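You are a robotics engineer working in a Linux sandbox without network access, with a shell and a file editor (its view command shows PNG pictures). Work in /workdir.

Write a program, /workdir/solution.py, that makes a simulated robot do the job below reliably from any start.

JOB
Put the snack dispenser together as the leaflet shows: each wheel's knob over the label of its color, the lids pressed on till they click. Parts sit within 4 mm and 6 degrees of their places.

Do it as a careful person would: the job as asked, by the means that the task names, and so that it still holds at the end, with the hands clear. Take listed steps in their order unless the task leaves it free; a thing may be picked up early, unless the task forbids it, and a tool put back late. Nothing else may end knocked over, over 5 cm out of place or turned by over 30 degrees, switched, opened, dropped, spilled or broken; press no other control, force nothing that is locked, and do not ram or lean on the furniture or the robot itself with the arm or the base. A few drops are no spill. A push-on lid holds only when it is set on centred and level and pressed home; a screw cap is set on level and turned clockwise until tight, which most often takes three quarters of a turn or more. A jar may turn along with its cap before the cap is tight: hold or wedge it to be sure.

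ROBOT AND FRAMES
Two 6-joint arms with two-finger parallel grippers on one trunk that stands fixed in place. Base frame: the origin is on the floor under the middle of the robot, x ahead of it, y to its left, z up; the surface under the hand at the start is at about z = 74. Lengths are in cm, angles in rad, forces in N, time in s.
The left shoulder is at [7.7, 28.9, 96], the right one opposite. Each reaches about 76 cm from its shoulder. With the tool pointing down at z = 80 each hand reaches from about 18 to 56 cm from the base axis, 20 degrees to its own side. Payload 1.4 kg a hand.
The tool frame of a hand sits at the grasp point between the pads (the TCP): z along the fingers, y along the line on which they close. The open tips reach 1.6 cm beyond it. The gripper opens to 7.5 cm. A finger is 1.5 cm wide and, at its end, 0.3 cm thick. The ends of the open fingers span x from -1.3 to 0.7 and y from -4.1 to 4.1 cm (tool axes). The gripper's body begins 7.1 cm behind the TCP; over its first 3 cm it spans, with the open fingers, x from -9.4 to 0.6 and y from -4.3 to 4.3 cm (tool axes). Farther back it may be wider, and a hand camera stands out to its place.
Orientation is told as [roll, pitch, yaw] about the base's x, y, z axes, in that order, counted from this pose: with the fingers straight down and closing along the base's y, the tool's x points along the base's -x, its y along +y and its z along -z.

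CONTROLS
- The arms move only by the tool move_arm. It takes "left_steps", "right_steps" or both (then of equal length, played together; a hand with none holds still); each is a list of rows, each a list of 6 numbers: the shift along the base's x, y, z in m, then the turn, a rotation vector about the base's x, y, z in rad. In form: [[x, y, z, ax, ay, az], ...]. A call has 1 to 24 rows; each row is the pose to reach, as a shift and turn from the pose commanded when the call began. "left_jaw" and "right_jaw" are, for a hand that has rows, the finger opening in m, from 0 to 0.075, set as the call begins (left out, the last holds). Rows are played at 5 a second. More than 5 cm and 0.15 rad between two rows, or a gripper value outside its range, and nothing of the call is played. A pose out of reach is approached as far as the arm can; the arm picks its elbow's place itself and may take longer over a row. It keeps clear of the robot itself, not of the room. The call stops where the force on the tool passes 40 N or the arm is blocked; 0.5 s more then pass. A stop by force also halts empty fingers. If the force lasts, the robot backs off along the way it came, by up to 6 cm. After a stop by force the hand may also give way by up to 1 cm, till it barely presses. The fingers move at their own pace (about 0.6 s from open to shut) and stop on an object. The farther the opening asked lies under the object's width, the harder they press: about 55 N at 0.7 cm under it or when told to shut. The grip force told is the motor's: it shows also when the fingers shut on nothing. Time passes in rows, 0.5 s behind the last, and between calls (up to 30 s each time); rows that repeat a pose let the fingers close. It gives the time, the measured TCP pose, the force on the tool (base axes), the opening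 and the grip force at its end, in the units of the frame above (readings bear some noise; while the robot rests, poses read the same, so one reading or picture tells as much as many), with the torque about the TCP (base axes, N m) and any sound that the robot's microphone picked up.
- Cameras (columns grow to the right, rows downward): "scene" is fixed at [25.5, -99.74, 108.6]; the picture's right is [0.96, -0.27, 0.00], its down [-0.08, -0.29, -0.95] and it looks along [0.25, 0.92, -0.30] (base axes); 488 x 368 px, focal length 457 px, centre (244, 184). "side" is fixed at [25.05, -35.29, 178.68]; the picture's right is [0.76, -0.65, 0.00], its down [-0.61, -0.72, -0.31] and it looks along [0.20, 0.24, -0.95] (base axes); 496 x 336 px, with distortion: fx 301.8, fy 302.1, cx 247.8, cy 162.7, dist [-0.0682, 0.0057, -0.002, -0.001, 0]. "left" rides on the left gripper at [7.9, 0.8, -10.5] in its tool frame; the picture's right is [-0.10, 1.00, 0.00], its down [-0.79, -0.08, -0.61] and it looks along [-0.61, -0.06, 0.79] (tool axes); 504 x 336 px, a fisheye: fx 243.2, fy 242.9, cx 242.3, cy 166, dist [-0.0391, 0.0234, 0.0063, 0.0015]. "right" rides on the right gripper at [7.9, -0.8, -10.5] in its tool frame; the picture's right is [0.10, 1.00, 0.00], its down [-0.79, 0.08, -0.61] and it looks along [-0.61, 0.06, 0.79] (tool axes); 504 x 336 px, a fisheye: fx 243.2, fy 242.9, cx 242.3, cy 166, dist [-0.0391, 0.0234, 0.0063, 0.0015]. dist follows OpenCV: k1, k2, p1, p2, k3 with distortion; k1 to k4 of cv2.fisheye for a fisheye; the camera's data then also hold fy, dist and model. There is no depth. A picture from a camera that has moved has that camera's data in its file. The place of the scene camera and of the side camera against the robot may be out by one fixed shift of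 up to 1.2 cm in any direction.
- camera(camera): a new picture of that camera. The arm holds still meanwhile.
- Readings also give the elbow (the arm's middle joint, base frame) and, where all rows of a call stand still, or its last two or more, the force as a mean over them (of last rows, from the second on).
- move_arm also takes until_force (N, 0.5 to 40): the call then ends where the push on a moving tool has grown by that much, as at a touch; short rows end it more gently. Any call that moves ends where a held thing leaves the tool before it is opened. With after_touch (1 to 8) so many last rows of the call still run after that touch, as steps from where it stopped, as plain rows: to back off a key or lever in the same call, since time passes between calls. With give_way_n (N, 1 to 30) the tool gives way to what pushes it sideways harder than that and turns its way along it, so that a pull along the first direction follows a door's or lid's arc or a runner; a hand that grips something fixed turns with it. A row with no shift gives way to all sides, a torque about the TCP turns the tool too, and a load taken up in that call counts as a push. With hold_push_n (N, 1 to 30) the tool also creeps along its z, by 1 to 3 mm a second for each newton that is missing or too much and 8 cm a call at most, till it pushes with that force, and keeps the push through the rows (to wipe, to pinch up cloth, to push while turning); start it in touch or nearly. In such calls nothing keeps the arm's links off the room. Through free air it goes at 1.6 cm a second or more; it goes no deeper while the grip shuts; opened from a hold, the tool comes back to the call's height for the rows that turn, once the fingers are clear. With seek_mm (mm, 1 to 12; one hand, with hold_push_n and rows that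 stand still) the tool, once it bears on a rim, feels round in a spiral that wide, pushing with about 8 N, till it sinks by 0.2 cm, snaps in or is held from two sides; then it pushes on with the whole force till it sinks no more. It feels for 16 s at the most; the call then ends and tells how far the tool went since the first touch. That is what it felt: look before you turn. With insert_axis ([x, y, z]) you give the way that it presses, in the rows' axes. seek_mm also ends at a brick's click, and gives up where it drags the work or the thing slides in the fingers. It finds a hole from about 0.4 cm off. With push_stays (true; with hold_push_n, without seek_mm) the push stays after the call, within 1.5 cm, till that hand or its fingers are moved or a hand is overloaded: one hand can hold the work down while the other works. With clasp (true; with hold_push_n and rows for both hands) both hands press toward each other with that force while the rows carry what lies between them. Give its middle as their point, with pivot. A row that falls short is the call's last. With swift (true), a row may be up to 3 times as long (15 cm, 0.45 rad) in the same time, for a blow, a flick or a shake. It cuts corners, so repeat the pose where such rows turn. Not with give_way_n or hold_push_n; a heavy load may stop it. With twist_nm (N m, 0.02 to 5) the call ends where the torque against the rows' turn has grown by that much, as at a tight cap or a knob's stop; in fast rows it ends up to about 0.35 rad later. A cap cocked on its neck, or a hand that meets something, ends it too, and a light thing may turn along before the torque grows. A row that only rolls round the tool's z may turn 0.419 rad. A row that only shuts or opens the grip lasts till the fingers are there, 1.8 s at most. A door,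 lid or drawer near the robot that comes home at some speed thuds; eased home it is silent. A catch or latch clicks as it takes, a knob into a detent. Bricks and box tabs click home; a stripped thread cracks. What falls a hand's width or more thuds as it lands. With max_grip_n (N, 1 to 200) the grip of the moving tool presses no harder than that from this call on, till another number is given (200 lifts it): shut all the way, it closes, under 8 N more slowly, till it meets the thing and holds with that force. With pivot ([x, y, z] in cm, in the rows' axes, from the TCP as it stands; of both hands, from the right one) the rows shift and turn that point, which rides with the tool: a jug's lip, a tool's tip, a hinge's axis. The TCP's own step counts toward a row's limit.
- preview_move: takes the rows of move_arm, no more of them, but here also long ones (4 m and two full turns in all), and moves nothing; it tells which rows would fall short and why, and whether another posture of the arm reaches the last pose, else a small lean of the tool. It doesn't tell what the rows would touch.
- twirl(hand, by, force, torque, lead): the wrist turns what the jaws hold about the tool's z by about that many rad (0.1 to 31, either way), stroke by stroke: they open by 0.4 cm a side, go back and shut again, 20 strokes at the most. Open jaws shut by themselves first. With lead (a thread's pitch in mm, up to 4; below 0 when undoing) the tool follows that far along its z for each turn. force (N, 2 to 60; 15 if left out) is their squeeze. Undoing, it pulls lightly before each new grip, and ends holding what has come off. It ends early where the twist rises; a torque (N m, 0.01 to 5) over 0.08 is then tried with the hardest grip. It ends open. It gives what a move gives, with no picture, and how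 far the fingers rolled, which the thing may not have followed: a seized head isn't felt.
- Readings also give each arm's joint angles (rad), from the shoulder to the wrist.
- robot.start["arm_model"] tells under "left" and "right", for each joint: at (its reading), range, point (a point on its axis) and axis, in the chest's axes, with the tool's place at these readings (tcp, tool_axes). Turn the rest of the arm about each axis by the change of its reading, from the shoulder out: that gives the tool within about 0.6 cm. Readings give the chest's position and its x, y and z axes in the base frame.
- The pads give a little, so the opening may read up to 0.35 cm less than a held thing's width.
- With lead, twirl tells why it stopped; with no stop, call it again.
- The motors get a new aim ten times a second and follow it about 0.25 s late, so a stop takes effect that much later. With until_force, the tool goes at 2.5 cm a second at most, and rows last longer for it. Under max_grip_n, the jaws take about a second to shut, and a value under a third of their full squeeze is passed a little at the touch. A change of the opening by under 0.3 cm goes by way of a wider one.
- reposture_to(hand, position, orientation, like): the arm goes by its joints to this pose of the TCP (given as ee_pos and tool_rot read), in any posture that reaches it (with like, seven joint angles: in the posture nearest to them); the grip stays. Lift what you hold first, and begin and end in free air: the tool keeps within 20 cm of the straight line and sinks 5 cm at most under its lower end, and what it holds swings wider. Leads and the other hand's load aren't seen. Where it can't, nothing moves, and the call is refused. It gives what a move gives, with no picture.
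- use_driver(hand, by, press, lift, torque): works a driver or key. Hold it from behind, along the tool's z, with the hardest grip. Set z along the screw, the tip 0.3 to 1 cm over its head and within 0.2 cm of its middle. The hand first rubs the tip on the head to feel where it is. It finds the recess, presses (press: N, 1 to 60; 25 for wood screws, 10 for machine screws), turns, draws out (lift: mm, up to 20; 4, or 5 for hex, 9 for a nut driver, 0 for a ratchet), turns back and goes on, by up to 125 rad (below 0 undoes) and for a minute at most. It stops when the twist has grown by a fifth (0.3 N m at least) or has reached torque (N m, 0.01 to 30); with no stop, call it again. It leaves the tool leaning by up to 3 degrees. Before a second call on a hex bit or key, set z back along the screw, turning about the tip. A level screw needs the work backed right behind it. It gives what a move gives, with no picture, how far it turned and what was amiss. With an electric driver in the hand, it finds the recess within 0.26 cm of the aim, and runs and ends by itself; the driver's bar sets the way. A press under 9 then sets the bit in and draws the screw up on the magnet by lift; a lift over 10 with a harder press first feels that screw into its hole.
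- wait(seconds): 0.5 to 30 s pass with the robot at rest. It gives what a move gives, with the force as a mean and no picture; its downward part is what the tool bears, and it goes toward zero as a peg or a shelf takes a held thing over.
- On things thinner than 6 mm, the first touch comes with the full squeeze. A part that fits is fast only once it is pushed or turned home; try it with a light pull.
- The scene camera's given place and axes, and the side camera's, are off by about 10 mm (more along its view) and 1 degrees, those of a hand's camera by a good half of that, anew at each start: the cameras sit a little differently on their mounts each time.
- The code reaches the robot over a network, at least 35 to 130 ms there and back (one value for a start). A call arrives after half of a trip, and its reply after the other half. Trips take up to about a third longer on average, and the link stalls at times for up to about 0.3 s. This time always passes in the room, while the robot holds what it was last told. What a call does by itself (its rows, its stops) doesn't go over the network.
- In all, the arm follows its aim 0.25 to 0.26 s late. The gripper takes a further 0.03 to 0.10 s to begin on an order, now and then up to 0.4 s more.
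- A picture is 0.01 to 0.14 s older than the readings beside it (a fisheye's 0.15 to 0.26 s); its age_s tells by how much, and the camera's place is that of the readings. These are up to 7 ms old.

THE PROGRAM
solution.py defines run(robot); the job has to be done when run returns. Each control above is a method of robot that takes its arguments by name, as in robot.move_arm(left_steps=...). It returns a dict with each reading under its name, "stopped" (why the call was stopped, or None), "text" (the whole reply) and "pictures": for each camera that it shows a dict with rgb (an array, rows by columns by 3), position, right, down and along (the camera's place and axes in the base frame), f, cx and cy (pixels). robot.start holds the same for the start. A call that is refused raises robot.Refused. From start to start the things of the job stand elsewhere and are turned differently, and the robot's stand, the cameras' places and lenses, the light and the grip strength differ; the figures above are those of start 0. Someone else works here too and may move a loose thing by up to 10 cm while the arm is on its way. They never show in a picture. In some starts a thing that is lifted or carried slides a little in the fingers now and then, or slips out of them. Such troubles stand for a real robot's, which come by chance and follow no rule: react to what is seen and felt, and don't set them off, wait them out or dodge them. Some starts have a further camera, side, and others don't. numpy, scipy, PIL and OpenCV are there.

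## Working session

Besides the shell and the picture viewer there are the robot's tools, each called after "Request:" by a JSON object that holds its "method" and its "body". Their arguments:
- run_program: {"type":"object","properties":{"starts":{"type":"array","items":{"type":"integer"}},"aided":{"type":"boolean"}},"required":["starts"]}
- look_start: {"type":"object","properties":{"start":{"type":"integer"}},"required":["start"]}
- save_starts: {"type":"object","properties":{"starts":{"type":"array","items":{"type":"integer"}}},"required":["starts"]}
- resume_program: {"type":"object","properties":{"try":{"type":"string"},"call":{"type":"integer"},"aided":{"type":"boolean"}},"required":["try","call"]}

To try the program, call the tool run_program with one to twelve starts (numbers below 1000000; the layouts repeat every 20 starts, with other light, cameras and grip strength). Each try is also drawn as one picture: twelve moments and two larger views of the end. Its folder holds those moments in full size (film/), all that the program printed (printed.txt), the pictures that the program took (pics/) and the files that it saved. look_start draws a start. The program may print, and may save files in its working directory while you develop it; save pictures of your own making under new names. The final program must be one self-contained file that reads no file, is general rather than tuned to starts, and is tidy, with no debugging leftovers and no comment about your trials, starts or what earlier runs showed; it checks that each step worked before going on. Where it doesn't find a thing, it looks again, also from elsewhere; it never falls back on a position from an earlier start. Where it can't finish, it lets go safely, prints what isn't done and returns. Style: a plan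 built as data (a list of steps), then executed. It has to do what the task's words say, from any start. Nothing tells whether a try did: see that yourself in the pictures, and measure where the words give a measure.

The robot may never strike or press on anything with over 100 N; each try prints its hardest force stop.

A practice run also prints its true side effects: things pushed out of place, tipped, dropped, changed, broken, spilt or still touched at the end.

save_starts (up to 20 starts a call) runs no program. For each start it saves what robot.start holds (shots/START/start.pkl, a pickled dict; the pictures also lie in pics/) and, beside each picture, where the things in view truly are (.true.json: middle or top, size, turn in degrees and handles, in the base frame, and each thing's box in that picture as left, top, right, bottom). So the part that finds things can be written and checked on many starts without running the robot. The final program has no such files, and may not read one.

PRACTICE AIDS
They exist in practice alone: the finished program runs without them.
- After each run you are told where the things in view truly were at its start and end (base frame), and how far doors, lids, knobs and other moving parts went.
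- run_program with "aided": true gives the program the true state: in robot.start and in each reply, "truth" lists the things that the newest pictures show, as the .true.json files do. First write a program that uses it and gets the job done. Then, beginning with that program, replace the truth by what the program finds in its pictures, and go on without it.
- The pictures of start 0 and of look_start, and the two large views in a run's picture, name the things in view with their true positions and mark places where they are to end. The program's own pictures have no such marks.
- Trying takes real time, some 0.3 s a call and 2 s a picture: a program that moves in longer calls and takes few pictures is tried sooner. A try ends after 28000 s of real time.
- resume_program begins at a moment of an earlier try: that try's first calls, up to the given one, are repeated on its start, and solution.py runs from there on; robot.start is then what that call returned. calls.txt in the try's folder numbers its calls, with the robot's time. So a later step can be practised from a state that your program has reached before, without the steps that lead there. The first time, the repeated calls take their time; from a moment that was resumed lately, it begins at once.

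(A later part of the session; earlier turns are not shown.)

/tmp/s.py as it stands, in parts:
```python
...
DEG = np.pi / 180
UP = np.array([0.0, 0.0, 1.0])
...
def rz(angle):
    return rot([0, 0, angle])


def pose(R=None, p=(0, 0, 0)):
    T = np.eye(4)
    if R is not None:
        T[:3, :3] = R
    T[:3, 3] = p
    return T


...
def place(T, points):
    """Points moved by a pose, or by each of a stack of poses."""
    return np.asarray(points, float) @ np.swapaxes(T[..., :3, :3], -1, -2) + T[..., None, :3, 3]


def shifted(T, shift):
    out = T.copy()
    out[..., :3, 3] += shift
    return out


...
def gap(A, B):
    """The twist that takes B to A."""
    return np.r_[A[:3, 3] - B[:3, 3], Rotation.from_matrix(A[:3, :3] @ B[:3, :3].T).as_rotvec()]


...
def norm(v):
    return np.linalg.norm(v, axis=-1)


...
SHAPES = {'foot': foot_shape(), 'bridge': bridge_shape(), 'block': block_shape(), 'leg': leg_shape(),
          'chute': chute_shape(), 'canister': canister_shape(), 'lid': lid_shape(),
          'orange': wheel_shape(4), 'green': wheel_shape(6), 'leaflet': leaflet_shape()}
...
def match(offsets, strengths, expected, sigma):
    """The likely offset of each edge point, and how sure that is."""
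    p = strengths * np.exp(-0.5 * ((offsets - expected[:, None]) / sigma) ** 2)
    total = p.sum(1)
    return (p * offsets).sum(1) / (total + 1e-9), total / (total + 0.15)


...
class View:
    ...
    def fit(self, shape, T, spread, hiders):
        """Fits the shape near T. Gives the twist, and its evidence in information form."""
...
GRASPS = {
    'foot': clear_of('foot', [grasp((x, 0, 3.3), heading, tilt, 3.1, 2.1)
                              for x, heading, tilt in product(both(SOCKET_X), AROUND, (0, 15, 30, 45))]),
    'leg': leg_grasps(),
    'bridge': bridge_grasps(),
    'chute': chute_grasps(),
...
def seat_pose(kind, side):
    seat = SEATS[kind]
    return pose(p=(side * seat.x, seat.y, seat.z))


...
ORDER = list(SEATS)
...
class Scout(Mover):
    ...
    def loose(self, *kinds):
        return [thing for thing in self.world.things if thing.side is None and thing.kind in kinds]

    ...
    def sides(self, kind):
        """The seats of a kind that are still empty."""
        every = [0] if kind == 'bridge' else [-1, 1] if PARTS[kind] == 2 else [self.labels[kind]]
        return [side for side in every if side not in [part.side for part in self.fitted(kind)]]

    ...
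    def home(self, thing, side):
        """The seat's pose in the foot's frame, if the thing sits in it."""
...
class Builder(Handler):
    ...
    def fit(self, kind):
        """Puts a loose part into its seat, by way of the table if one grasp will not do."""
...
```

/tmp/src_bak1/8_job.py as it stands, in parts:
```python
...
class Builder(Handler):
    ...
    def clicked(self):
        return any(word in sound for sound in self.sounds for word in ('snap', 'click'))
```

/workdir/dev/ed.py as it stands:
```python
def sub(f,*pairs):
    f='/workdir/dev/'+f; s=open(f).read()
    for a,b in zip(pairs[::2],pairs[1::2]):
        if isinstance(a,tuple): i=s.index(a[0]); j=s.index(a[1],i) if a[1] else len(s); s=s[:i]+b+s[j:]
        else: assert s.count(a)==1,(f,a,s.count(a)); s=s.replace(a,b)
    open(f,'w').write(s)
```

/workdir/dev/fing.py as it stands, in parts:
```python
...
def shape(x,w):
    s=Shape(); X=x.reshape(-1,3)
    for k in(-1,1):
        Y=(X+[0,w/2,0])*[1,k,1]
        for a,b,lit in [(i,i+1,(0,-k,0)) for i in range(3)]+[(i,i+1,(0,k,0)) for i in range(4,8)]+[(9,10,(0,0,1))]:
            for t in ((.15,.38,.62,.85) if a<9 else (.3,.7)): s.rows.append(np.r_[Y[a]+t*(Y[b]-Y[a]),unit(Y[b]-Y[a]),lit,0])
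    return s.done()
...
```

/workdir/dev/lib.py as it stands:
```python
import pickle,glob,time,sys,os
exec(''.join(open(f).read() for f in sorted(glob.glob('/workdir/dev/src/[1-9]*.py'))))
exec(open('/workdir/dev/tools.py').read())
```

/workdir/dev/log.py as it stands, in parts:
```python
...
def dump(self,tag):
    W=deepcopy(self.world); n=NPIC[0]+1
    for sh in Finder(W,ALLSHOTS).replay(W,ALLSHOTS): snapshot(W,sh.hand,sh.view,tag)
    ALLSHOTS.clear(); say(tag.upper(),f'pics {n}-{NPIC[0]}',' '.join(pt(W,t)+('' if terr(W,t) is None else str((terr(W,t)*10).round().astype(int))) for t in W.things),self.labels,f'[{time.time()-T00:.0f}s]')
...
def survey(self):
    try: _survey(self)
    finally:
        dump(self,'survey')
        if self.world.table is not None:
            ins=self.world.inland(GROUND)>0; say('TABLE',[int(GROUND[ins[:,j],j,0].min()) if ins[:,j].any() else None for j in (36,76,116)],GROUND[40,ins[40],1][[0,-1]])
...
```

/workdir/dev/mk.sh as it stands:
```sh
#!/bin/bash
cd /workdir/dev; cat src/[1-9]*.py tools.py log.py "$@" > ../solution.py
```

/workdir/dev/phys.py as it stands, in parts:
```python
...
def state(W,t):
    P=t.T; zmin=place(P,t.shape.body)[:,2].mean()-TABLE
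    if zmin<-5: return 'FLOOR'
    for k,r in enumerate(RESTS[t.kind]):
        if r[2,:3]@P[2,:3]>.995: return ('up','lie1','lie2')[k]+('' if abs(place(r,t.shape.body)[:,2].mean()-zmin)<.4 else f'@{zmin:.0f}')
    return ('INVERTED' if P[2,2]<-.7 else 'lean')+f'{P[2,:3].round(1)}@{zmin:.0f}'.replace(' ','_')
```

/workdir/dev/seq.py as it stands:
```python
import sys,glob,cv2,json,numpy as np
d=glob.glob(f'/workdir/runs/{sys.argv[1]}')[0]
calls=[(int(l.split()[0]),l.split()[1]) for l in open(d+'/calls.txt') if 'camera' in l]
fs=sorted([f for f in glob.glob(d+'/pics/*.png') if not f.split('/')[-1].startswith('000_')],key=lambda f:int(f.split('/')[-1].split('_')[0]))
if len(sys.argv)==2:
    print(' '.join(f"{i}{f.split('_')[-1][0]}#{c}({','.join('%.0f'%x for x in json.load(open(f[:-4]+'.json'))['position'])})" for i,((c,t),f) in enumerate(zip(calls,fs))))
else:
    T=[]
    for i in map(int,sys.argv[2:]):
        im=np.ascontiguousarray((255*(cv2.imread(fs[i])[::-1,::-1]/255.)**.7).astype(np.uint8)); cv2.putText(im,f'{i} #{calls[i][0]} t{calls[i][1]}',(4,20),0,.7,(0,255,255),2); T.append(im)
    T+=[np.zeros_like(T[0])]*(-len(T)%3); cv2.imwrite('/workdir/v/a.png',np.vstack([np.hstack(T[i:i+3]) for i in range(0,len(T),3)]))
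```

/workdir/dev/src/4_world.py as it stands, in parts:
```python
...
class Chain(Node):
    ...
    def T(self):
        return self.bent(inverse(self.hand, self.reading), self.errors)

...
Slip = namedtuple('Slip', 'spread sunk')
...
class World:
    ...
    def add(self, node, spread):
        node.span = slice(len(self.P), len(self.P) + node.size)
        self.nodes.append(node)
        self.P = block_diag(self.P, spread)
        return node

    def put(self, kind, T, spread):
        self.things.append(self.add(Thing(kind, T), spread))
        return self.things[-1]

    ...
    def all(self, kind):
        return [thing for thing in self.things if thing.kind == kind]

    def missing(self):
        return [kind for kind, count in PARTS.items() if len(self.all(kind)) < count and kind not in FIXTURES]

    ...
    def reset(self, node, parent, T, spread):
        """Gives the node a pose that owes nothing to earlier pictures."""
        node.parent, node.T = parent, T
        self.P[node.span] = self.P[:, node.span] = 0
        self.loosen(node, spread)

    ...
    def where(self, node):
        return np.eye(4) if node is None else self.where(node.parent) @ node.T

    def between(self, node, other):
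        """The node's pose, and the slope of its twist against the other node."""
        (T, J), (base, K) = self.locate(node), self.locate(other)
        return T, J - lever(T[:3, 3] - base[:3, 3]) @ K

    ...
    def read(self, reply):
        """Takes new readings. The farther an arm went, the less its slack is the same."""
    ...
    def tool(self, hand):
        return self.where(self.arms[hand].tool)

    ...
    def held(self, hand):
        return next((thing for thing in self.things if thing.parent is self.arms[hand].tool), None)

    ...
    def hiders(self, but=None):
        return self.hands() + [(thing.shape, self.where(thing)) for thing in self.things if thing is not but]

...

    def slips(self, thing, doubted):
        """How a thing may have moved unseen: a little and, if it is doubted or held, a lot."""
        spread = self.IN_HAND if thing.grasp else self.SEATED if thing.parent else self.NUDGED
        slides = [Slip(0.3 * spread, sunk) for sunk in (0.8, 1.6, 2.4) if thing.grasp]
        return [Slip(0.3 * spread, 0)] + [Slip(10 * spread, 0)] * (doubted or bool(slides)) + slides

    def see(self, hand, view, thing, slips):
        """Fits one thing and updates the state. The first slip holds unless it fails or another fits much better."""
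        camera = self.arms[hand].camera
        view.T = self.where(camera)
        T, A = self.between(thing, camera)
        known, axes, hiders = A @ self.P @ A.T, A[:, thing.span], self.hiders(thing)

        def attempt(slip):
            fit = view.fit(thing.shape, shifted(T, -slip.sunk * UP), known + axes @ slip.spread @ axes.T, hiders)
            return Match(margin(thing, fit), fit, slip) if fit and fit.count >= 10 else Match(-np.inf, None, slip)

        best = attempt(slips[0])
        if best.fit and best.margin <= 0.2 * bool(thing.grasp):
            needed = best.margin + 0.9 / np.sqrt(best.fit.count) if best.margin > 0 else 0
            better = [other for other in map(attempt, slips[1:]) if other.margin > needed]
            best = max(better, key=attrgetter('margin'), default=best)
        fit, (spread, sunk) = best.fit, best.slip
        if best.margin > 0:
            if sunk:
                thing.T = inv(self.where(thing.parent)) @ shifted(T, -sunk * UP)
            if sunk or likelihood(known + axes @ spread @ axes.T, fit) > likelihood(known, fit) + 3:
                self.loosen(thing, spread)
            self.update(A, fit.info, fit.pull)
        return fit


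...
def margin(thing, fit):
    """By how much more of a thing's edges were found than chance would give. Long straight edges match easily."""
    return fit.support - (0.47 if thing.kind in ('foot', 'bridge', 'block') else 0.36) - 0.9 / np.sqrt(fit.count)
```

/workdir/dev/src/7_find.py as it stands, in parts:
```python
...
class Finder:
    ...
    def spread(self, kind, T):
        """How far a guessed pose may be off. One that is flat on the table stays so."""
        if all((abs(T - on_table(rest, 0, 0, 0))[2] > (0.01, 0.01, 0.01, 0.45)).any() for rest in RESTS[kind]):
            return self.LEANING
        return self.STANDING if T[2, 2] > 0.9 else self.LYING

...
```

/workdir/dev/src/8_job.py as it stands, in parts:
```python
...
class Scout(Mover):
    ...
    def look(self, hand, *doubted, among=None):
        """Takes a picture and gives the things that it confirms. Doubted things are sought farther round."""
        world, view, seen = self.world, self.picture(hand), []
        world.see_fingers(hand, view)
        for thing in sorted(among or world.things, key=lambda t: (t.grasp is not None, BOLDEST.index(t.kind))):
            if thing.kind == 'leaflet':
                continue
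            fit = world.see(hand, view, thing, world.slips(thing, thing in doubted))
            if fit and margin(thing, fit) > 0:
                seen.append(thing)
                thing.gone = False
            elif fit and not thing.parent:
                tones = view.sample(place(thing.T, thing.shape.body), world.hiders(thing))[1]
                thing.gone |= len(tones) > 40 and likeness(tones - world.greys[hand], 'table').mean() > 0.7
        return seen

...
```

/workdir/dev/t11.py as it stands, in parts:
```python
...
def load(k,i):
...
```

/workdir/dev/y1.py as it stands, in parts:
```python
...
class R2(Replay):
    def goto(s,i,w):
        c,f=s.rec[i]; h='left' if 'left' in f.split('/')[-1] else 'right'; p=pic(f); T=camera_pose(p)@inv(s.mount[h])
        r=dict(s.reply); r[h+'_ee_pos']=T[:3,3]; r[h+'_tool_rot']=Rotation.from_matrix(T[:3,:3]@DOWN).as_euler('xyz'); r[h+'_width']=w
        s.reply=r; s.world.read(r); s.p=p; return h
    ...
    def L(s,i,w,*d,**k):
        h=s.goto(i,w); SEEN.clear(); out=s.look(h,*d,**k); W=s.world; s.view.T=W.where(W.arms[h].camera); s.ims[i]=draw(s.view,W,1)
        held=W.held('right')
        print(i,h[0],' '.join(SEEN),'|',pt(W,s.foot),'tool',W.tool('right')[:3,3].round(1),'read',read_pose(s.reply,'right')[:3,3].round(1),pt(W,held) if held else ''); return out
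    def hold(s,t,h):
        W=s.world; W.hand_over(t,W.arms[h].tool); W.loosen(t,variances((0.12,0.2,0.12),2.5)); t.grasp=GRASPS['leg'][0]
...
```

```bash
cd /workdir/dev; cat > z1.py <<'E'
import sys
src=open('/workdir/dev/y1.py').read().split('def prep')[0]; exec(src)
_see3=World.see
def see3(self,hand,view,t,slips):
    if t.grasp and len(slips)>2:
        cam=self.arms[hand].camera; view.T=self.where(cam); T,A=self.between(t,cam); known,axes,hid=A@self.P@A.T,A[:,t.span],self.hiders(t)
        fs=[view.fit(t.shape,shifted(T,-s.sunk*UP),known+axes@s.spread@axes.T,hid) for s in slips]
        if fs[0]: print('    ALT',t.kind,'own' if self.held(hand) is t else 'far',f'n{fs[0].count:.0f}',' '.join('%.2f'%margin(t,f) if f and f.count>=10 else '-9' for f in fs),'z'+'/'.join('%.1f'%(f.step[2]-s.sunk) if f else '-' for f,s in zip(fs,slips)))
    return _see3(self,hand,view,t,slips)
World.see=see3
run,after,n,grips,first,last=sys.argv[1],int(sys.argv[2]),int(sys.argv[3]),eval(sys.argv[4]),int(sys.argv[5]),int(sys.argv[6])
s=R2(run); s.ims={}; W=s.world; f=f'/tmp/z1_{run}.pkl'
if os.path.exists(f): s.world,s.labels,s.reply=pickle.load(open(f,'rb'))
else:
    s.queue=[(0,12)]; s.survey()
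    foot=eval(sys.argv[7]); off=eval(sys.argv[8]); off=s.foot.T[:3,3]-np.r_[off,74]
    W.reset(s.foot,None,pose(rz(foot[2]*DEG),off+[foot[0],foot[1],74]),4*W.NUDGED)
    for kind in ORDER[:-1]:
        for t,side in zip(W.all(kind),s.sides(kind)):
            t.side=side; t.home=seat_pose(kind,side); W.reset(t,s.foot,t.home.copy(),W.SEATED)
    a,b=W.all('lid'); a.side=int(sys.argv[9]); a.home=seat_pose('lid',a.side); W.reset(a,s.foot,a.home.copy(),W.SEATED); s.clicked.add(a.side)
    lid=eval(sys.argv[10]); W.reset(b,None,pose(rz(lid[2]*DEG),off+[lid[0],lid[1],74]),4*W.NUDGED)
    for i in range(after,after+n): s.L(i,3.,s.foot)
    pickle.dump((W,s.labels,dict(s.reply)),open(f,'wb'))
W=s.world; s.planner.world=W
for t in W.things: t.shape=SHAPES[t.kind]
b=s.loose('lid')[0]; s.goto(0,3.)
for i in grips: s.L(i,3.65,b)
s.hold(b,'right'); b.grasp=GRASPS['lid'][0]
for i in range(first,last+1):
    s.L(i,3. if 'left' in s.rec[i][1].split('/')[-1] else 2.0,s.foot); print('      in hand',dg(gap(b.T,T0)).round(0) if i>first else ''); T0=b.T.copy() if i==first else T0
E
python z1.py 039_start237 154 11 "(134,135,136)" 137 151 "(46.7,-8.8,-80)" "(46.7,-8.8)" -1 "(32.6,-29.8,109)" 2>&1 | cut -c1-260
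```

```text
154 l  | foo(46.7,-9.2,74.0 -80) tool [ 30.1 -30.   97.4] read [ 30.2 -29.9  97.4] 
155 l foo67/169 bri77/60 blo78/31 lid11/45! can56/56 can57/67 chu55/60 chu57/55 gre55/18! ora58/24 leg75/14 | foo(46.7,-9.1,74.0 -81) tool [ 30.1 -30.   97.4] read [ 30.2 -29.9  97.4] 
156 l foo68/59 bri71/82 blo81/28 lid67/43 can63/179 can54/81 chu58/117 chu57/78 gre56/24 ora56/29 leg78/15 | foo(46.7,-9.1,74.0 -81) tool [ 30.1 -30.   97.4] read [ 30.2 -29.9  97.4] 
157 l foo72/113 bri69/45 lid63/28 can62/96 can57/52 chu48/68 chu47/42! gre56/10! ora66/15 leg77/17 | foo(46.7,-9.1,74.0 -81) tool [ 30.1 -30.   97.4] read [ 30.2 -29.9  97.4] 
158 l foo58/17! | foo(46.7,-9.1,74.0 -81) tool [ 30.1 -30.   97.4] read [ 30.2 -29.9  97.4] 
159 l foo63/142 bri74/49 blo78/27 lid69/34 can56/112 can47/60! chu59/73 chu57/51 gre50/13! ora64/16 leg74/15 | foo(46.7,-9.1,74.0 -81) tool [ 30.1 -30.   97.4] read [ 30.2 -29.9  97.4] 
160 r foo69/108 bri83/37 blo83/71 lid18/63! chu80/24 leg72/16 | foo(46.7,-9.1,74.0 -81) tool [ 26.7 -48.5 100.1] read [ 27.1 -48.  100. ] 
161 r foo66/213 bri74/117 blo84/70 lid60/24 can62/96 can61/182 chu62/80 chu66/91 gre54/37 ora65/29 leg57/11! leg68/12 | foo(46.7,-9.2,74.0 -81) tool [ 36.8 -14.3 101.9] read [ 36.8 -14.5 101.9] 
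162 r foo66/196 bri76/77 blo86/88 lid60/48 can46/116 can62/221 chu58/78 chu74/105 gre62/28 ora63/19 leg73/17 | foo(46.7,-9.2,74.0 -81) tool [ 46.8 -36.3 100. ] read [ 46.9 -36.   99.8] 
163 r foo60/60 bri81/33 blo79/55 lid13/70! chu78/18 leg72/16 | foo(46.7,-9.2,74.0 -81) tool [ 33.9 -42.3  98. ] read [ 34.1 -42.   97.9] 
164 r foo68/185 bri80/69 blo86/36 lid65/55 lid24/89! can62/126 can57/59 chu58/86 chu74/67 gre62/28 ora65/22 leg63/13 | foo(46.7,-9.2,74.0 -81) tool [ 29.6 -30.4  96.9] read [ 29.7 -30.3  97. ] 
134 r foo66/83 bri78/29 blo82/99 lid64/151[-0.  3.  0.  0. -0. -1.] chu75/44 gre69/21 leg84/11 | foo(46.7,-9.2,74.0 -81) tool [ 30.4 -32.5  81.3] read [ 30.6 -32.2  80.9] 
135 r foo66/73 bri74/30 blo81/100 lid57/152 chu79/35 | foo(46.7,-9.2,74.0 -81) tool [ 31.5 -31.2  78.9] read [ 31.6 -30.8  78.5] 
136 r foo68/67 bri81/19 blo81/90 lid51/139 chu68/24 | foo(46.7,-9.2,74.0 -81) tool [ 32.1 -30.3  76.9] read [ 32.2 -29.9  76.5] 
    ALT lid own n136 0.13 0.13 0.13 -0.10 -0.21 z0.1/0.2/0.1/-1.4/-1.9
137 r foo68/81 bri84/16 blo83/95 chu81/26 lid56/136[ 3.  2. -4.  0.  2. -0.] | foo(46.7,-9.2,74.0 -81) tool [ 32.3 -30.2  80.4] read [ 32.5 -29.9  80.1] lid(32.4,-30.1,77.7 108)
      in hand 
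    ALT lid own n135 0.11 0.11 -0.09 -0.13 -0.04 z0.0/0.1/-0.7/-1.7/-2.3
138 r bri49/11! lid56/83 can62/165 can62/227 chu47/100 chu58/17! ora37/20! lid54/135 | foo(46.7,-9.2,74.0 -81) tool [ 47.3 -14.  106.6] read [ 47.4 -13.7 106.2] lid(47.4,-13.8,103.8 100)
      in hand [ 0. -0. -1. -0.  0.  0.]
    ALT lid far n51 -0.01 -0.06 -0.02 -0.17 -0.09 z-0.0/-0.4/-0.6/-1.7/-2.3
139 l lid66/90 can53/25! can55/49 lid48/51! | foo(46.7,-9.2,74.0 -81) tool [ 47.3 -14.  106.6] read [ 47.4 -13.7 106.2] lid(47.4,-13.8,103.8 100)
      in hand [ 0. -0. -1. -0.  0.  0.]
    ALT lid own n136 0.09 0.11 -0.11 -0.23 -0.04 z0.0/0.1/-0.8/-1.5/-2.4
140 r bri50/20! lid51/96 can65/185 can59/252 chu46/117 chu57/42 ora52/37 lid53/136 | foo(46.7,-9.2,74.0 -81) tool [ 47.6 -13.5 106.3] read [ 47.7 -13.4 106.1] lid(47.6,-13.8,103.6 98)
      in hand [ 1.  0. -1. -0.  0.  0.]
    ALT lid far n63 0.04 0.06 -0.05 -0.15 -0.23 z-0.0/-0.1/-0.8/-1.4/-2.6
141 l lid67/90 can53/25! can43/39! lid52/63 | foo(46.7,-9.2,74.0 -81) tool [ 47.6 -13.5 106.3] read [ 47.7 -13.4 106.1] lid(47.7,-13.8,103.6 98)
      in hand [ 0. -0. -1. -0.  0.  0.]
    ALT lid own n136 0.12 0.13 -0.11 -0.24 -0.13 z0.0/0.1/-0.8/-1.5/-2.5
142 r bri51/18! lid51/98 can63/184 can58/252 chu46/113 chu54/32 ora53/37 lid56/136 | foo(46.7,-9.2,74.0 -81) tool [ 47.5 -13.6 106.9] read [ 47.7 -13.5 106.6] lid(47.6,-13.9,104.2 97)
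      in hand [ 1.  0. -1.  0.  0.  0.]
    ALT lid own n137 0.13 0.13 -0.09 -0.24 -0.30 z0.0/0.0/-0.7/-1.6/-2.4
143 r bri77/14 lid62/103 can65/184 can60/273 chu40/97! chu64/16 ora49/27! lid57/137 | foo(46.7,-9.2,74.0 -81) tool [ 47.  -13.9 109.3] read [ 47.2 -13.8 109. ] lid(47.2,-14.2,106.6 96)
      in hand [ 1. -0. -1.  0.  0.  1.]
    ALT lid far n56 0.03 0.02 -0.17 -0.29 -0.24 z-0.1/-0.1/-0.9/-1.9/-2.5
144 l lid66/107 can56/54 can52/136 chu29/27! lid51/56 | foo(46.7,-9.2,74.0 -81) tool [ 47.  -13.9 109.3] read [ 47.2 -13.8 109. ] lid(47.2,-14.2,106.5 96)
      in hand [ 1. -0.  0.  0. -1.  0.]
    ALT lid own n137 0.14 0.14 0.06 -0.18 -0.19 z0.1/0.2/-0.1/-1.4/-2.5
145 r bri72/17 lid62/102 can63/203 can64/271 chu41/103! chu58/21 ora56/31 lid58/137 | foo(46.7,-9.2,74.0 -81) tool [ 47.5 -13.8 108.5] read [ 47.6 -13.6 108.2] lid(47.6,-14.1,105.8 97)
      in hand [ 0. -0. -0.  0. -0.  1.]
    ALT lid own n137 0.13 0.13 -0.05 -0.23 -0.24 z0.1/0.1/-0.7/-1.6/-2.3
146 r bri47/14! lid72/104 can66/160 can66/224 chu41/91! ora50/21! lid56/137 | foo(46.7,-9.2,74.0 -81) tool [ 47.7 -13.7 110.4] read [ 47.8 -13.7 110. ] lid(47.7,-14.0,107.7 97)
      in hand [ 1. -0. -1.  0.  0.  1.]
    ALT lid far n53 0.07 0.08 -0.20 -0.28 -0.25 z-0.0/-0.0/-0.6/-1.7/-2.3
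147 l lid66/94 can37/14! can49/57 lid55/53 | foo(46.7,-9.2,74.0 -81) tool [ 47.7 -13.7 110.4] read [ 47.8 -13.7 110. ] lid(47.7,-14.0,107.7 97)
      in hand [ 0. -0. -1.  0. -0.  0.]
    ALT lid own n137 0.12 0.11 -0.08 -0.23 -0.25 z0.0/0.0/-0.7/-1.5/-2.3
148 r bri49/13! lid63/114 can63/171 can63/236 chu44/89! ora39/19! lid56/137 | foo(46.7,-9.2,74.0 -81) tool [ 46.9 -14.1 110.5] read [ 47.1 -14.1 110.2] lid(47.1,-14.4,107.8 97)
      in hand [ 1. -0. -1.  0.  0.  0.]
    ALT lid own n136 0.12 0.11 -0.14 -0.21 -0.22 z0.0/0.0/-0.8/-1.5/-2.4
149 r bri49/15! lid70/108 can65/158 can64/209 chu45/78! ora38/14! lid55/136 | foo(46.7,-9.2,74.0 -81) tool [ 45.8 -14.7 112.2] read [ 46.1 -14.7 111.9] lid(46.1,-14.9,109.5 97)
      in hand [ 1. -0. -1.  0.  0.  0.]
    ALT lid far n51 0.07 0.07 -0.18 -0.35 -0.36 z0.0/-0.4/-0.8/-1.4/-2.2
150 l lid65/98 can51/56 lid56/51 | foo(46.7,-9.2,74.0 -81) tool [ 45.8 -14.7 112.3] read [ 46.1 -14.7 111.9] lid(46.0,-14.9,109.6 97)
      in hand [ 1. -0. -1.  0.  0.  0.]
    ALT lid own n137 0.13 0.14 -0.08 -0.22 -0.21 z0.0/0.0/-0.7/-1.6/-2.4
151 r bri62/14! lid66/106 can64/172 can68/205 chu47/77 ora38/13! lid57/137 | foo(46.7,-9.2,74.0 -81) tool [ 45.1 -14.8 112.2] read [ 45.4 -14.8 111.8] lid(45.5,-15.0,109.6 95)
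      in hand [ 1. -0. -1.  0.  0.  1.]
```

```bash
cd /workdir/dev; python z1.py 039_start236 197 12 "(177,178,179)" 180 194 "(43.9,3.3,-25)" "(53.6,-4.3)" 1 "(35.0,-41.5,-14)" 2>&1 | cut -c1-230 | tail -n 50
```

```text
Traceback (most recent call last):
  File "/workdir/dev/z1.py", line 15, in <module>
    s.queue=[(0,12)]; s.survey()
                      ~~~~~~~~^^
  File "<string>", line 1838, in survey
  File "<string>", line 27, in shots
Trouble: no more shots
```

```bash
cd /workdir/dev; python - <<'E'
import re
s=open('z1.py').read()
s=s.replace("    s.queue=[(0,12)]; s.survey()\n","    s.queue=[(0,12)]\n    try: s.survey()\n    except Trouble: print('missing',W.missing()); [W.put(k,pose(p=(60,60,74)),W.NUDGED) for k in W.missing()]\n")
open('z1.py','w').write(s)
E
python z1.py 039_start236 197 12 "(177,178,179)" 180 194 "(43.9,3.3,-25)" "(53.6,-4.3)" 1 "(35.0,-41.5,-14)" 2>&1 | cut -c1-230 | tail -n 64
```

```text
missing ['canister']
197 l foo50/49! | foo(44.4,4.1,74.0 -25) tool [ 31.1 -29.9  97.8] read [ 30.  -29.9  97.4] 
198 l foo68/139[-2. -2.  0. -0.  0.  2.] bri71/91 blo81/45 lid67/35 lid4/40! can63/196 can51/69 chu64/104 chu39/52! gre15/14! ora63/22 | foo(44.1,3.9,74.0 -23) tool [ 31.2 -29.8  97.8] read [ 30.  -29.9  97.4] 
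199 l foo78/49 bri72/50 lid58/98 can70/219 can56/175 chu78/56 chu50/125 gre43/25! | foo(44.1,3.9,74.0 -23) tool [ 31.2 -29.8  97.8] read [ 30.  -29.9  97.4] 
200 l foo61/189 bri72/65 lid57/53 can56/69 can52/122 chu66/48 chu57/78 gre42/10! leg51/12! | foo(44.2,3.9,74.0 -23) tool [ 31.2 -29.8  97.8] read [ 30.  -29.9  97.4] 
201 l foo61/28! | foo(44.2,3.9,74.0 -23) tool [ 31.2 -29.8  97.8] read [ 30.  -29.9  97.4] 
202 l foo58/140 bri75/76 blo77/26 lid62/45 can63/200 can40/85! chu63/87 chu49/62 ora51/17! leg65/16 | foo(44.1,3.9,74.0 -23) tool [ 31.2 -29.8  97.8] read [ 30.  -29.9  97.4] 
203 r foo62/12! blo75/77 lid10/79! | foo(44.1,3.9,74.0 -23) tool [ 28.  -48.  100.6] read [ 26.4 -47.2 100.4] 
204 r foo62/194 bri79/110 blo84/25 lid62/10! can56/182 can65/42 chu65/90 chu59/40 ora51/29! leg51/14! leg43/12! | foo(44.2,3.9,74.0 -23) tool [ 36.4 -13.5 101.8] read [ 36.  -14.3 101.3] 
205 r foo62/80 bri79/74 lid58/88 can62/75 can64/196 chu72/63 chu56/121 gre50/38! leg32/14! | foo(44.1,3.9,74.0 -23) tool [ 47.4 -15.8 100.1] read [ 46.8 -16.7  99.6] 
206 r foo63/163 bri78/65 blo86/45 lid59/41 can43/43! can51/110 chu61/50 chu54/78 gre68/21 ora63/11! leg54/14! | foo(44.2,3.9,74.0 -23) tool [ 47.4 -35.4 100.1] read [ 46.2 -35.9  99.8] 
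207 r foo64/61 bri72/21 blo83/65 lid12/91! chu76/10 | foo(44.2,3.9,74.0 -23) tool [ 34.5 -41.8  98. ] read [ 33.  -41.6  97.8] 
208 r foo65/187 bri79/94 blo83/84 lid57/44 lid21/82! can40/85! can50/113 chu64/78 chu55/74 gre61/22 ora65/23 leg58/15! leg50/13! | foo(44.1,3.9,74.0 -23) tool [ 30.5 -29.8  97. ] read [ 29.3 -29.8  96.9] 
177 r foo63/88 bri70/17 blo76/69 lid58/147[ 8. -4.  0.  0. -0.  1.] chu80/15 leg62/18 | foo(44.0,3.9,74.0 -24) tool [ 34.1 -43.1  81.4] read [ 33.2 -42.7  81.2] 
178 r foo61/80 bri71/15 blo77/59 lid51/147 chu77/11 leg61/17 | foo(44.0,3.9,74.0 -24) tool [ 35.2 -42.   78.8] read [ 34.2 -41.7  78.6] 
179 r foo55/76! bri65/13! blo69/38 lid45/136 leg69/17 | foo(44.0,3.9,74.0 -24) tool [ 36.1 -41.5  77.1] read [ 35.1 -41.2  76.9] 
    ALT lid own n125 0.08 0.08 -0.07 -0.25 -0.12 z0.3/0.3/-0.3/-1.2/-2.4
180 r foo64/111 bri74/26 blo65/30[ 1.  3.  0. -0.  0. -1.] can49/18! chu59/33 ora80/15 leg66/18 lid52/125[-0. -1. -3. -1.  1. -0.] | foo(44.0,3.9,74.0 -24) tool [ 35.9 -41.5  80.2] read [ 34.9 -41.2  80. ] lid(36.1,-41.3,77.4 -11)
      in hand 
    ALT lid own n125 0.13 0.12 -0.14 -0.11 -0.07 z0.0/0.1/-0.7/-1.8/-2.5
181 r lid39/88! can57/276 can52/184 chu52/54 chu43/98! gre33/15! lid57/125 | foo(44.0,3.9,74.0 -24) tool [ 39.3   5.4 106.6] read [ 40.2   4.3 106.1] lid(39.6,5.4,103.8 -23)
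      in hand [ 0. -0. -1. -0.  0. -0.]
    ALT lid far n66 -0.07 -0.05 -0.19 -0.11 -0.08 z-0.1/-0.1/-0.8/-1.7/-2.1
182 l bri58/14! blo55/15! lid60/58 can58/224 can59/132 chu45/63! chu50/73 gre31/13! lid40/66! | foo(44.0,3.9,74.0 -24) tool [ 39.3   5.4 106.6] read [ 40.2   4.3 106.1] lid(39.5,5.4,103.8 -23)
      in hand [ 0. -0. -1. -0.  0. -0.]
    ALT lid own n125 0.12 0.12 -0.12 -0.08 -0.15 z0.0/0.1/-0.8/-1.6/-2.4
183 r lid49/82 can54/265 can53/194 chu57/65 chu45/105 gre35/17! lid56/125 | foo(44.0,3.9,74.0 -24) tool [ 39.3   5.7 105.6] read [ 40.1   4.7 105.1] lid(39.5,5.7,102.8 -23)
      in hand [ 1. -0. -1. -1.  0. -1.]
    ALT lid far n67 -0.04 -0.10 0.00 -0.03 -0.16 z-0.1/-0.8/-0.8/-1.6/-2.3
184 l bri57/13! blo68/14! lid63/54 can58/193 can58/137 chu44/63! chu51/73 gre33/13! lid48/60[4. 0. 8. 1. 0. 0.] | foo(44.0,3.9,74.0 -24) tool [ 39.3   5.7 105.6] read [ 40.1   4.7 105.1] lid(39.7,5.8,102.0 -23)
      in hand [ 4. -0.  7. -0.  0. -1.]
    ALT lid own n97 -0.04 -0.07 -0.22 -0.18 -0.19 z0.3/0.6/-0.7/-1.8/-2.4
185 r bri81/11 lid55/102 can44/308 can52/206 chu57/83 chu47/113 gre47/22! ora45/11! lid41/97! | foo(44.1,3.9,74.0 -24) tool [ 39.2   5.6 104.6] read [ 40.    4.5 104.1] lid(39.6,5.7,100.9 -24)
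      in hand [ 4. -0.  7. -0.  0. -1.]
    ALT lid own n126 -0.04 0.12 -0.03 -0.16 -0.18 z0.3/0.5/-0.3/-1.5/-2.4
186 r bri73/12! lid43/95! can65/210 can53/200 chu57/72 chu44/110! gre37/18! lid55/135[-4. -1. -3. -1. -7.  3.] | foo(44.1,3.9,74.0 -24) tool [ 39.    5.2 105.5] read [ 39.8   4.1 105. ] lid(39.4,5.5,102.3 -22)
      in hand [ 0. -1.  4. -1. -7.  2.]
    ALT lid far n66 -0.05 -0.01 -0.04 -0.04 -0.13 z-0.2/-0.3/-0.8/-1.6/-2.3
187 l bri56/12! blo66/14! lid64/56 can61/186 can59/138 chu40/63! chu50/73 gre32/12! lid42/66! | foo(44.1,3.9,74.0 -24) tool [ 39.    5.2 105.5] read [ 39.8   4.1 105. ] lid(39.4,5.5,102.3 -22)
      in hand [ 0. -1.  4. -1. -7.  2.]
    ALT lid own n141 -0.07 0.11 -0.12 -0.06 -0.27 z-0.0/0.4/-0.8/-1.5/-2.4
188 r lid46/74! can58/254 can52/191 chu57/60 chu45/106! gre36/18! lid55/124[ 1.  1. -7.  0.  8. -4.] | foo(44.1,3.9,74.0 -24) tool [ 39.5   5.8 105.6] read [ 40.4   4.7 105. ] lid(39.6,5.8,102.8 -23)
      in hand [ 2. -0. -3. -1.  1. -2.]
    ALT lid own n125 0.09 0.09 -0.09 -0.16 -0.10 z0.0/0.0/-0.7/-1.5/-2.5
189 r lid48/78 can58/270 can53/192 chu56/65 chu43/107! gre40/18! lid53/125 | foo(44.1,3.9,74.0 -24) tool [ 39.7   5.7 105.5] read [ 40.5   4.6 104.9] lid(39.8,5.6,102.7 -25)
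      in hand [ 2. -0. -3. -1.  1. -2.]
    ALT lid far n72 -0.07 -0.04 -0.12 -0.24 -0.13 z-0.2/-0.2/-0.9/-1.5/-2.3
190 l bri60/13! blo69/14! lid61/53 can58/186 can59/141 chu40/64! chu51/73 gre32/12! lid39/72! | foo(44.1,3.9,74.0 -24) tool [ 39.7   5.7 105.5] read [ 40.5   4.6 104.9] lid(39.8,5.6,102.7 -25)
      in hand [ 2. -0. -3. -1.  1. -2.]
    ALT lid own n108 0.11 0.13 -0.15 -0.18 -0.18 z0.0/0.0/-0.8/-1.5/-2.5
191 r lid47/85[-0.  0. -1. -3.  0. -0.] can46/240[ 1. -0. -0. -2. -0. -1.] can37/201! chu51/49 chu43/106! gre31/17! lid56/108 | foo(44.1,3.9,74.0 -24) tool [ 39.9   6.5 104.5] read [ 40.9   5.5 103.8] lid(40.0,6.5,101.8 -24)
      in hand [ 2. -1. -3. -2. -0. -2.]
    ALT lid own n128 0.10 0.11 -0.19 -0.19 -0.13 z0.0/0.0/-0.8/-1.6/-2.5
192 r lid54/76 can51/249 can52/204 chu55/65 chu44/106! gre34/20! lid54/128 | foo(44.1,3.9,74.0 -24) tool [ 39.3   5.8 105.4] read [ 40.2   4.8 104.9] lid(39.3,5.7,102.7 -25)
      in hand [ 2. -0. -3. -2.  1. -2.]
    ALT lid far n70 -0.10 -0.06 -0.13 -0.12 -0.23 z-0.3/-0.2/-0.8/-1.4/-2.3
193 l bri58/14! blo69/14! lid60/55 can42/202 can58/128 chu39/64! chu51/73 gre31/12! lid37/70! | foo(44.1,3.9,74.0 -24) tool [ 39.3   5.8 105.4] read [ 40.2   4.8 104.9] lid(39.3,5.7,102.7 -25)
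      in hand [ 2. -0. -3. -2.  1. -2.]
    ALT lid own n106 0.13 0.13 -0.22 -0.19 -0.17 z-0.0/-0.0/-0.8/-1.4/-2.4
194 r lid53/81 can32/171! can36/215! chu53/50 chu42/107! gre28/14! lid58/106 | foo(44.1,3.9,74.0 -24) tool [ 40.    6.5 104.5] read [ 40.9   5.4 103.7] lid(40.2,6.5,101.7 -24)
      in hand [ 2. -0. -3. -2.  1. -2.]
```

```bash
cd /workdir/runs; python - <<'E'
import glob,re,numpy as np
good=bad=0
for f in sorted(glob.glob('0[23]*_start*/log.txt')):
    L=[l for l in open(f) if 'ALT' not in l]; hand=kind=None; prev=None
    for i,l in enumerate(L):
        m=re.match(r'INSERT (\w+) (\w+)',l)
        if m: kind,hand=m.group(1),m.group(2)[0]; prev=None
        m=re.match(r'\s+LOOK \d+ (\w) observe (.*)',l)
        if m and i+1<len(L) and 'est-true [' in L[i+1]:
            e=np.array(L[i+1].split('est-true [')[1].split(']')[0].split(),float)
            last=re.findall(r'(\w\w\w)(\d+)/(\d+)(!?)(\[[^\]]*\])?',m.group(2))
            if last and last[-1][0]==kind[:3] and last[-1][4] and prev is not None:
                d=np.array(last[-1][4][1:-1].split(),float)
                if np.linalg.norm(d)>4: print(f[:13],kind,'own' if m.group(1)==hand else 'far',last[-1][1:3],d,prev,'->',e)
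            prev=e
E
```

```text
022_start107/ orange far ('59', '48') [ 0.8 -0.6  0.4 -4.8 -3.2  1.2] [-0.   0.6  1.1] -> [-0.7  1.5  1. ]
022_start107/ canister own ('57', '250') [ 1.1 -0.1  1.9 -0.3 -3.4  0.5] [0.4 1.1 1.8] -> [ 1.1 -1.  -0.3]
025_start206/ bridge own ('62', '131') [ 3.1  0.1  3.  -0.5  0.1  0.2] [ 0.8  1.7 -0.3] -> [ 1.2  1.4 -0.4]
025_start206/ chute far ('71', '70') [ 5.3 -0.8  9.1  0.3 -3.5 -0.8] [ 0.7 -0.2 10.6] -> [-0.1 -0.2  0.6]
030_start314/ green far ('71', '65') [ 5.   1.  -4.9  2.2  3.2 -2.3] [ 1.1  7.2 -1.9] -> [-1.1  0.6 -0.6]
038_start321/ leg far ('55', '23') [ 7.5  0.7 14.8 -0.2 -1.3 -0.4] [-1.5 -0.5 29.8] -> [-2.   0.1 13.3]
038_start321/ leg own ('66', '70') [ 5.  -0.7 10.3 -2.5 -3.3 -2.1] [-2.   0.1 13.3] -> [ 0.3 -0.6  1.4]
038_start322/ canister far ('63', '210') [ 0.2  0.4 -2.5  0.8  4.8 -0.2] [ 0.6 -0.4  0.7] -> [-0.7  2.2  2.1]
038_start322/ canister own ('62', '339') [-0.4 -0.2  2.7 -1.  -5.  -0.1] [-0.7  2.2  2.1] -> [-0.1 -0.8  0.2]
038_start323/ canister own ('44', '273') [ 2.8  0.3  3.2 -0.   0.6 -0.8] [-0.3 -1.6  6. ] -> [ 0.7 -1.2  1.7]
038_start323/ lid far ('48', '62') [-2.5  0.1  3.6 -1.  -2.2  0.1] [-0.2 -4.   2.1] -> [-2.5 -0.2  0.6]
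```

```bash
cd /workdir/dev; cp -r src /tmp/src_bak9; python - <<'E'
from ed import sub
sub('src/4_world.py','''    def slips(self, thing, doubted):
        """How a thing may have moved unseen: a little and, if it is doubted or held, a lot."""
        spread = self.IN_HAND if thing.grasp else self.SEATED if thing.parent else self.NUDGED
        slides = [Slip(0.3 * spread, sunk) for sunk in (0.8, 1.6, 2.4) if thing.grasp]
        return [Slip(0.3 * spread, 0)] + [Slip(10 * spread, 0)] * (doubted or bool(slides)) + slides

    def see(self, hand, view, thing, slips):
        """Fits one thing and updates the state. The first slip holds unless it fails or another fits much better."""
''','''    def slips(self, hand, thing, doubted):
        """How a thing may have moved unseen: a little; a lot, if it is doubted or held; down between these fingers."""
        spread = self.IN_HAND if thing.grasp else self.SEATED if thing.parent else self.NUDGED
        slips = [Slip(0.3 * spread, 0)] + [Slip(10 * spread, 0)] * (doubted or bool(thing.grasp))
        if thing is self.held(hand):
            spare = place(self.where(thing), thing.shape.skin)[:, 2].max() - self.tool(hand)[2, 3] + 0.6
            slips += [Slip(0.3 * spread, sunk) for sunk in (0.8, 1.6, 2.4, 3.2) if sunk < spare]
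        return slips

    def see(self, hand, view, thing, slips):
        """Fits one thing and updates the state.

        The first slip holds unless it fails or, for the hand's own load, another fits much better.
        """
''','''0.2 * bool(thing.grasp):''','''0.2 * (thing is self.held(hand)):''')
sub('src/8_job.py','world.slips(thing, thing in doubted)','world.slips(hand, thing, thing in doubted)')
E
grep -n "slips(" src/*.py *.py | grep -v "^z1\|^y1"; cat > /tmp/sp.py <<'E'
exec(open('/workdir/dev/lib.py').read())
for k,gs in GRASPS.items():
    top=SHAPES[k].skin[:,2].max(); sp=np.array([top-g.T[2,3]+0.6 for g in gs if g.cost<2.5])
    print(k,round(top,2),np.percentile(sp,[0,25,50,75,100]).round(2))
E
python /tmp/sp.py; python z1.py 039_start236 197 12 "(177,178,179)" 180 194 2>&1 | cut -c1-200 | grep -E "in hand|ALT" | tr '\n' ' '; echo; python y1.py | cut -c1-200 | tail -n 14
```

```text
src/4_world.py:216:    def slips(self, hand, thing, doubted):
src/8_job.py:75:            fit = world.see(hand, view, thing, world.slips(hand, thing, thing in doubted))
y2.py:5:for sl in W.slips(b,False):
y2.py:7:sl=W.slips(b,False)[0]
foot 3.8 [0.56 0.57 0.62 0.68 0.7 ]
leg 10.5 [2.82 4.1  4.1  4.1  7.38]
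bridge 1.6 [0.16 0.16 0.2  0.22 0.3 ]
chute 8.8 [2.2 2.2 2.2 2.9 2.9]
canister 11.2 [1.4 2.8 2.8 2.8 4.8]
lid 2.7 [0.31 0.31 0.35 0.37 0.45]
orange 1.6 [0.99 1.03 1.34 1.41 1.62]
green 1.6 [1.29 1.33 1.42 1.51 1.64]
      in hand        in hand [ 0. -0. -1. -0.  0. -0.]       in hand [ 0. -0. -1. -0.  0. -0.]       in hand [ 1. -0. -1. -1.  0. -1.]       in hand [ 1. -0. -1. -1.  0. -1.]       in hand [ 1. -1. -2. -0. -0. -1.]       in hand [ 1. -1. -2. -0.  0. -1.]       in hand [ 1. -1. -2. -0.  0. -1.]       in hand [ 1. -1. -2. -1.  0. -1.]       in hand [ 1. -0. -2. -1.  0. -1.]       in hand [ 1. -0. -2. -1.  0. -1.]       in hand [ 2. -1. -3. -2. -0. -2.]       in hand [ 2. -0. -3. -1.  1. -1.]       in hand [ 2. -0. -3. -1.  1. -1.]       in hand [ 2. -0. -3. -2.  1. -2.] 
39 r foo63/118 blo83/140 can45/121 can60/174 chu60/12! leg74/64 leg70/61 | foo(41.6,3.5,73.9 -40) tool [ 56.8 -17.3  81.3] read [ 57.4 -17.4  81.2] 
[[-0.22 -0.84 -0.5   3.58]
 [-0.97  0.26  0.    0.01]
 [ 0.12  0.48 -0.87  5.93]
 [ 0.    0.    0.    1.  ]]
40 r foo63/107 blo85/137 can49/119 can60/177 chu70/26 leg71/63 leg70/61[11.  1. 15. -0.  0.  1.] | foo(41.6,3.5,73.9 -40) tool [ 56.8 -17.2  84.3] read [ 57.5 -17.3  84.3] leg(56.4,-17.3,75.5 -61)
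[[-0.21 -0.84 -0.5   4.69]
 [-0.97  0.25 -0.01  0.07]
 [ 0.13  0.48 -0.87  7.46]
 [ 0.    0.    0.    1.  ]]
41 r foo76/182[-3.  1.  0.  0.  0.  0.] bri78/63 can61/17 can55/187 chu66/28 gre59/33 leg72/34 leg73/77[-0. -1. -0. -1. -1. -2.] | foo(41.5,3.5,73.9 -40) tool [35.4 10.1 86.4] read [35.8 10.3 86.4] le
42 l foo65/197 blo57/24! lid72/10 lid64/34 can76/119 can61/178 chu85/75 leg67/25 leg69/28 | foo(41.5,3.5,73.9 -40) tool [35.4 10.1 86.4] read [35.8 10.3 86.4] leg(35.4,9.2,77.7 -21)
43 r foo74/173 bri79/58 can49/47! can56/185 chu61/15 gre62/13 leg78/14 leg70/78 | foo(41.4,3.5,73.9 -40) tool [35.3 10.3 85.6] read [35.6 10.6 85.5] leg(35.5,9.5,76.8 -16)
44 l foo65/198 blo51/25! lid70/10 lid64/34 can78/119 can59/178 chu85/75 leg66/25 leg60/31 | foo(41.4,3.5,73.9 -40) tool [35.3 10.3 85.6] read [35.6 10.6 85.5] leg(35.5,9.5,76.8 -16)
```

```bash
cd /workdir/dev; python seq.py 039_start239 | tr ' ' '\n' | tail -n 70 | tr '\n' ' '; echo; python seq.py 039_start235 | tr ' ' '\n' | head -n 75 | tr '\n' ' '
```

```text
128l#519(38,33,86) 129l#527(37,33,89) 130l#532(38,8,106) 131r#534(46,-28,99) 132l#537(37,6,107) 133r#539(46,-28,99) 134l#554(38,8,103) 135l#558(36,10,107) 136r#560(46,-28,99) 137l#565(50,13,95) 138l#568(50,13,92) 139l#571(50,14,90) 140l#579(50,14,93) 141l#584(34,15,110) 142r#586(49,-30,102) 143l#589(31,15,107) 144r#591(49,-30,102) 145l#607(34,15,107) 146l#611(33,16,111) 147r#613(49,-30,102) 148r#618(27,-33,84) 149r#621(28,-33,82) 150r#624(29,-34,80) 151r#629(29,-34,83) 152r#634(34,-6,110) 153l#636(42,36,110) 154r#639(34,-6,112) 155l#641(42,36,110) 156r#646(27,11,87) 157r#652(26,10,87) 158l#656(19,43,109) 159l#659(25,19,114) 160l#662(36,16,107) 161l#665(36,39,107) 162l#668(30,50,109) 163l#671(22,30,107) 164r#674(19,-43,109) 165r#677(28,-19,110) 166r#680(36,-16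,107) 167r#683(37,-39,108) 168r#686(31,-49,108) 169r#689(22,-30,107) 170l#693(25,35,87) 171l#696(26,34,84) 172l#699(26,33,82) 173l#703(26,33,86) 174l#708(33,16,112) 175r#710(46,-19,109) 176l#713(33,16,111) 177r#715(46,-19,109) 178l#723(33,16,110) 179l#727(32,18,114) 180r#729(46,-19,109) 181r#735(25,-9,84) 182r#738(26,-10,82) 183r#741(27,-11,80) 184r#747(27,-11,83) 185r#752(32,-6,110) 186l#754(48,21,108) 187r#757(32,-6,109) 188l#759(48,21,108) 189r#767(32,-6,107) 190r#771(30,-7,111) 191l#773(48,21,108) 192l#778(19,43,109) 193l#781(51,24,96) 194l#784(51,24,96) 195r#787(19,-43,109) 196r#790(47,-29,99) 197r#793(47,-29,99) 
0l#5(19,43,109) 1l#8(28,20,110) 2l#11(36,17,108) 3l#14(37,39,108) 4l#17(31,50,109) 5l#20(22,30,107) 6r#23(19,-43,109) 7r#26(28,-20,110) 8r#29(36,-17,108) 9r#32(37,-40,108) 10r#35(31,-50,109) 11r#38(22,-30,107) 12l#42(31,5,88) 13l#45(32,4,85) 14l#48(31,3,83) 15l#55(31,3,86) 16l#60(28,28,87) 17l#67(27,27,88) 18r#71(37,-2,88) 19r#74(38,-1,86) 20r#77(38,0,83) 21r#87(37,-0,83) 22r#91(35,-1,84) 23r#95(34,-2,84) 24r#99(32,-3,84) 25r#103(32,-5,88) 26r#106(39,-34,94) 27r#109(39,-32,91) 28r#112(39,-32,89) 29r#121(39,-32,92) 30r#126(29,-1,94) 31l#128(52,30,94) 32r#131(29,-1,93) 33l#133(52,30,94) 34r#146(29,-1,90) 35r#150(29,-2,94) 36l#152(52,30,94) 37r#157(31,-31,93) 38r#160(32,-31,91) 39r#163(33,-31,88) 40r#171(33,-31,92) 41r#175(31,-17,94) 42l#177(44,16,94) 43r#180(31,-17,93) 44l#182(44,16,94) 45r#191(31,-17,90) 46r#195(30,-17,94) 47l#197(44,16,94) 48l#203(27,27,88) 49l#206(28,28,85) 50l#209(28,29,83) 51l#216(19,44,109) 52l#219(29,20,110) 53l#222(37,17,107) 54l#225(38,40,107) 55l#228(31,50,108) 56l#231(22,31,107) 57l#234(4,67,98) 58l#237(29,55,103) 59r#240(19,-44,108) 60r#243(29,-19,109) 61r#246(37,-16,107) 62r#249(38,-39,107) 63r#252(32,-50,109) 64r#255(22,-31,107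) 65l#259(28,27,88) 66l#262(27,28,85) 67l#265(28,28,83) 68l#271(28,28,86) 69l#276(33,8,97) 70r#278(53,-30,95) 71l#281(33,7,96) 72r#283(53,-30,95) 73l#291(33,7,93) 74l#295(33,9,97) 
```

```bash
cd /workdir/dev; cat src/[1-9]*.py > /tmp/final_v5.py; python lint.py /tmp/final_v5.py; ./mk.sh slide.py; cat <<'E' | python meas.py
234;42.4 1.0 75.9 -26;42.5 1.0 84.9 -26;52.2 -3.7 80.8 -35;46.7 -1.0 87.7 154;37.8 2.4 88.5 -26;46.8 -1.0 96.5 -26;32.7 5.7 80.8 -22;38.2 3.1 87.7 154;46.3 -2.0 88.5 -26;38.2 3.2 96.5 -26;46.8 -1.0 102.8 154;38.2 3.2 102.8 -25
235;37.6 -2.3 75.9 112;37.6 -2.3 84.9 -68;33.7 7.8 80.8 -81;35.9 2.1 87.7 -69;40.3 -6.3 88.5 112;39.3 -6.7 96.5 112;41.6 -12.3 80.8 -68;39.4 -6.7 87.7 112;36.7 2.4 88.5 111;35.9 2.1 96.5 110;35.9 2.1 102.8 -70;39.3 -6.7 102.8 112
236;43.9 3.3 75.9 -25;44.0 3.3 84.9 155;34.2 7.9 80.8 -55;39.7 5.2 87.7 154;39.3 4.5 88.5 -26;48.3 1.2 96.5 -26;53.7 -1.3 80.8 -107;48.3 1.2 87.7 -26;48.0 0.7 88.5 -26;39.7 5.2 96.5 -27;48.3 1.2 102.8 -26;39.7 5.2 102.8 -27
237;46.7 -8.8 75.9 -80;46.7 -8.8 84.9 -80;44.8 1.9 80.8 -45;45.9 -4.2 87.7 99;45.2 -4.2 88.5 -81;47.5 -13.4 96.5 -81;48.5 -19.4 80.8 -66;47.5 -13.4 87.7 -80;46.9 -13.5 88.5 -80;45.9 -4.1 96.5 98;47.5 -13.4 102.8 99;45.9 -4.1 102.8 -82
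238;40.7 2.1 75.9 -71;40.8 2.0 84.9 -71;44.3 -8.1 80.8 -73;39.2 6.5 87.7 -70;38.5 6.3 88.5 -70;39.2 6.5 96.5 110;37.2 12.3 80.8 -47;42.3 -2.4 87.7 109;41.4 -2.7 88.5 -71;42.4 -2.4 96.5 -70;42.4 -2.4 102.8 110;39.2 6.5 102.8 -70
239;42.2 1.7 75.9 -59;42.3 1.7 84.9 -59;47.9 -7.5 80.8 -65;44.8 -2.3 87.7 122;38.9 5.2 88.5 -59;39.8 5.7 96.5 -58;36.6 10.9 80.8 -53;39.8 5.7 87.7 -59;43.9 -2.9 88.5 -58;44.8 -2.3 96.5 -58;44.8 -2.3 102.8 -58;39.8 5.7 102.8 -58
E
```

```text
2415 lines; long: []
234 worst mm (np.float64(2.2), 'green') deg (np.float64(1.0), 'lid') orange side [-1] green [1] pairs True
235 worst mm (np.float64(2.1), 'orange') deg (np.float64(2.0), 'lid') orange side [-1] green [1] pairs True
236 worst mm (np.float64(2.1), 'green') deg (np.float64(2.0), 'lid') orange side [-1] green [1] pairs True
237 worst mm (np.float64(1.8), 'green') deg (np.float64(2.0), 'lid') orange side [-1] green [1] pairs True
238 worst mm (np.float64(1.8), 'lid') deg (np.float64(1.0), 'orange') orange side [-1] green [1] pairs True
239 worst mm (np.float64(2.3), 'orange') deg (np.float64(1.0), 'lid') orange side [-1] green [1] pairs True
```

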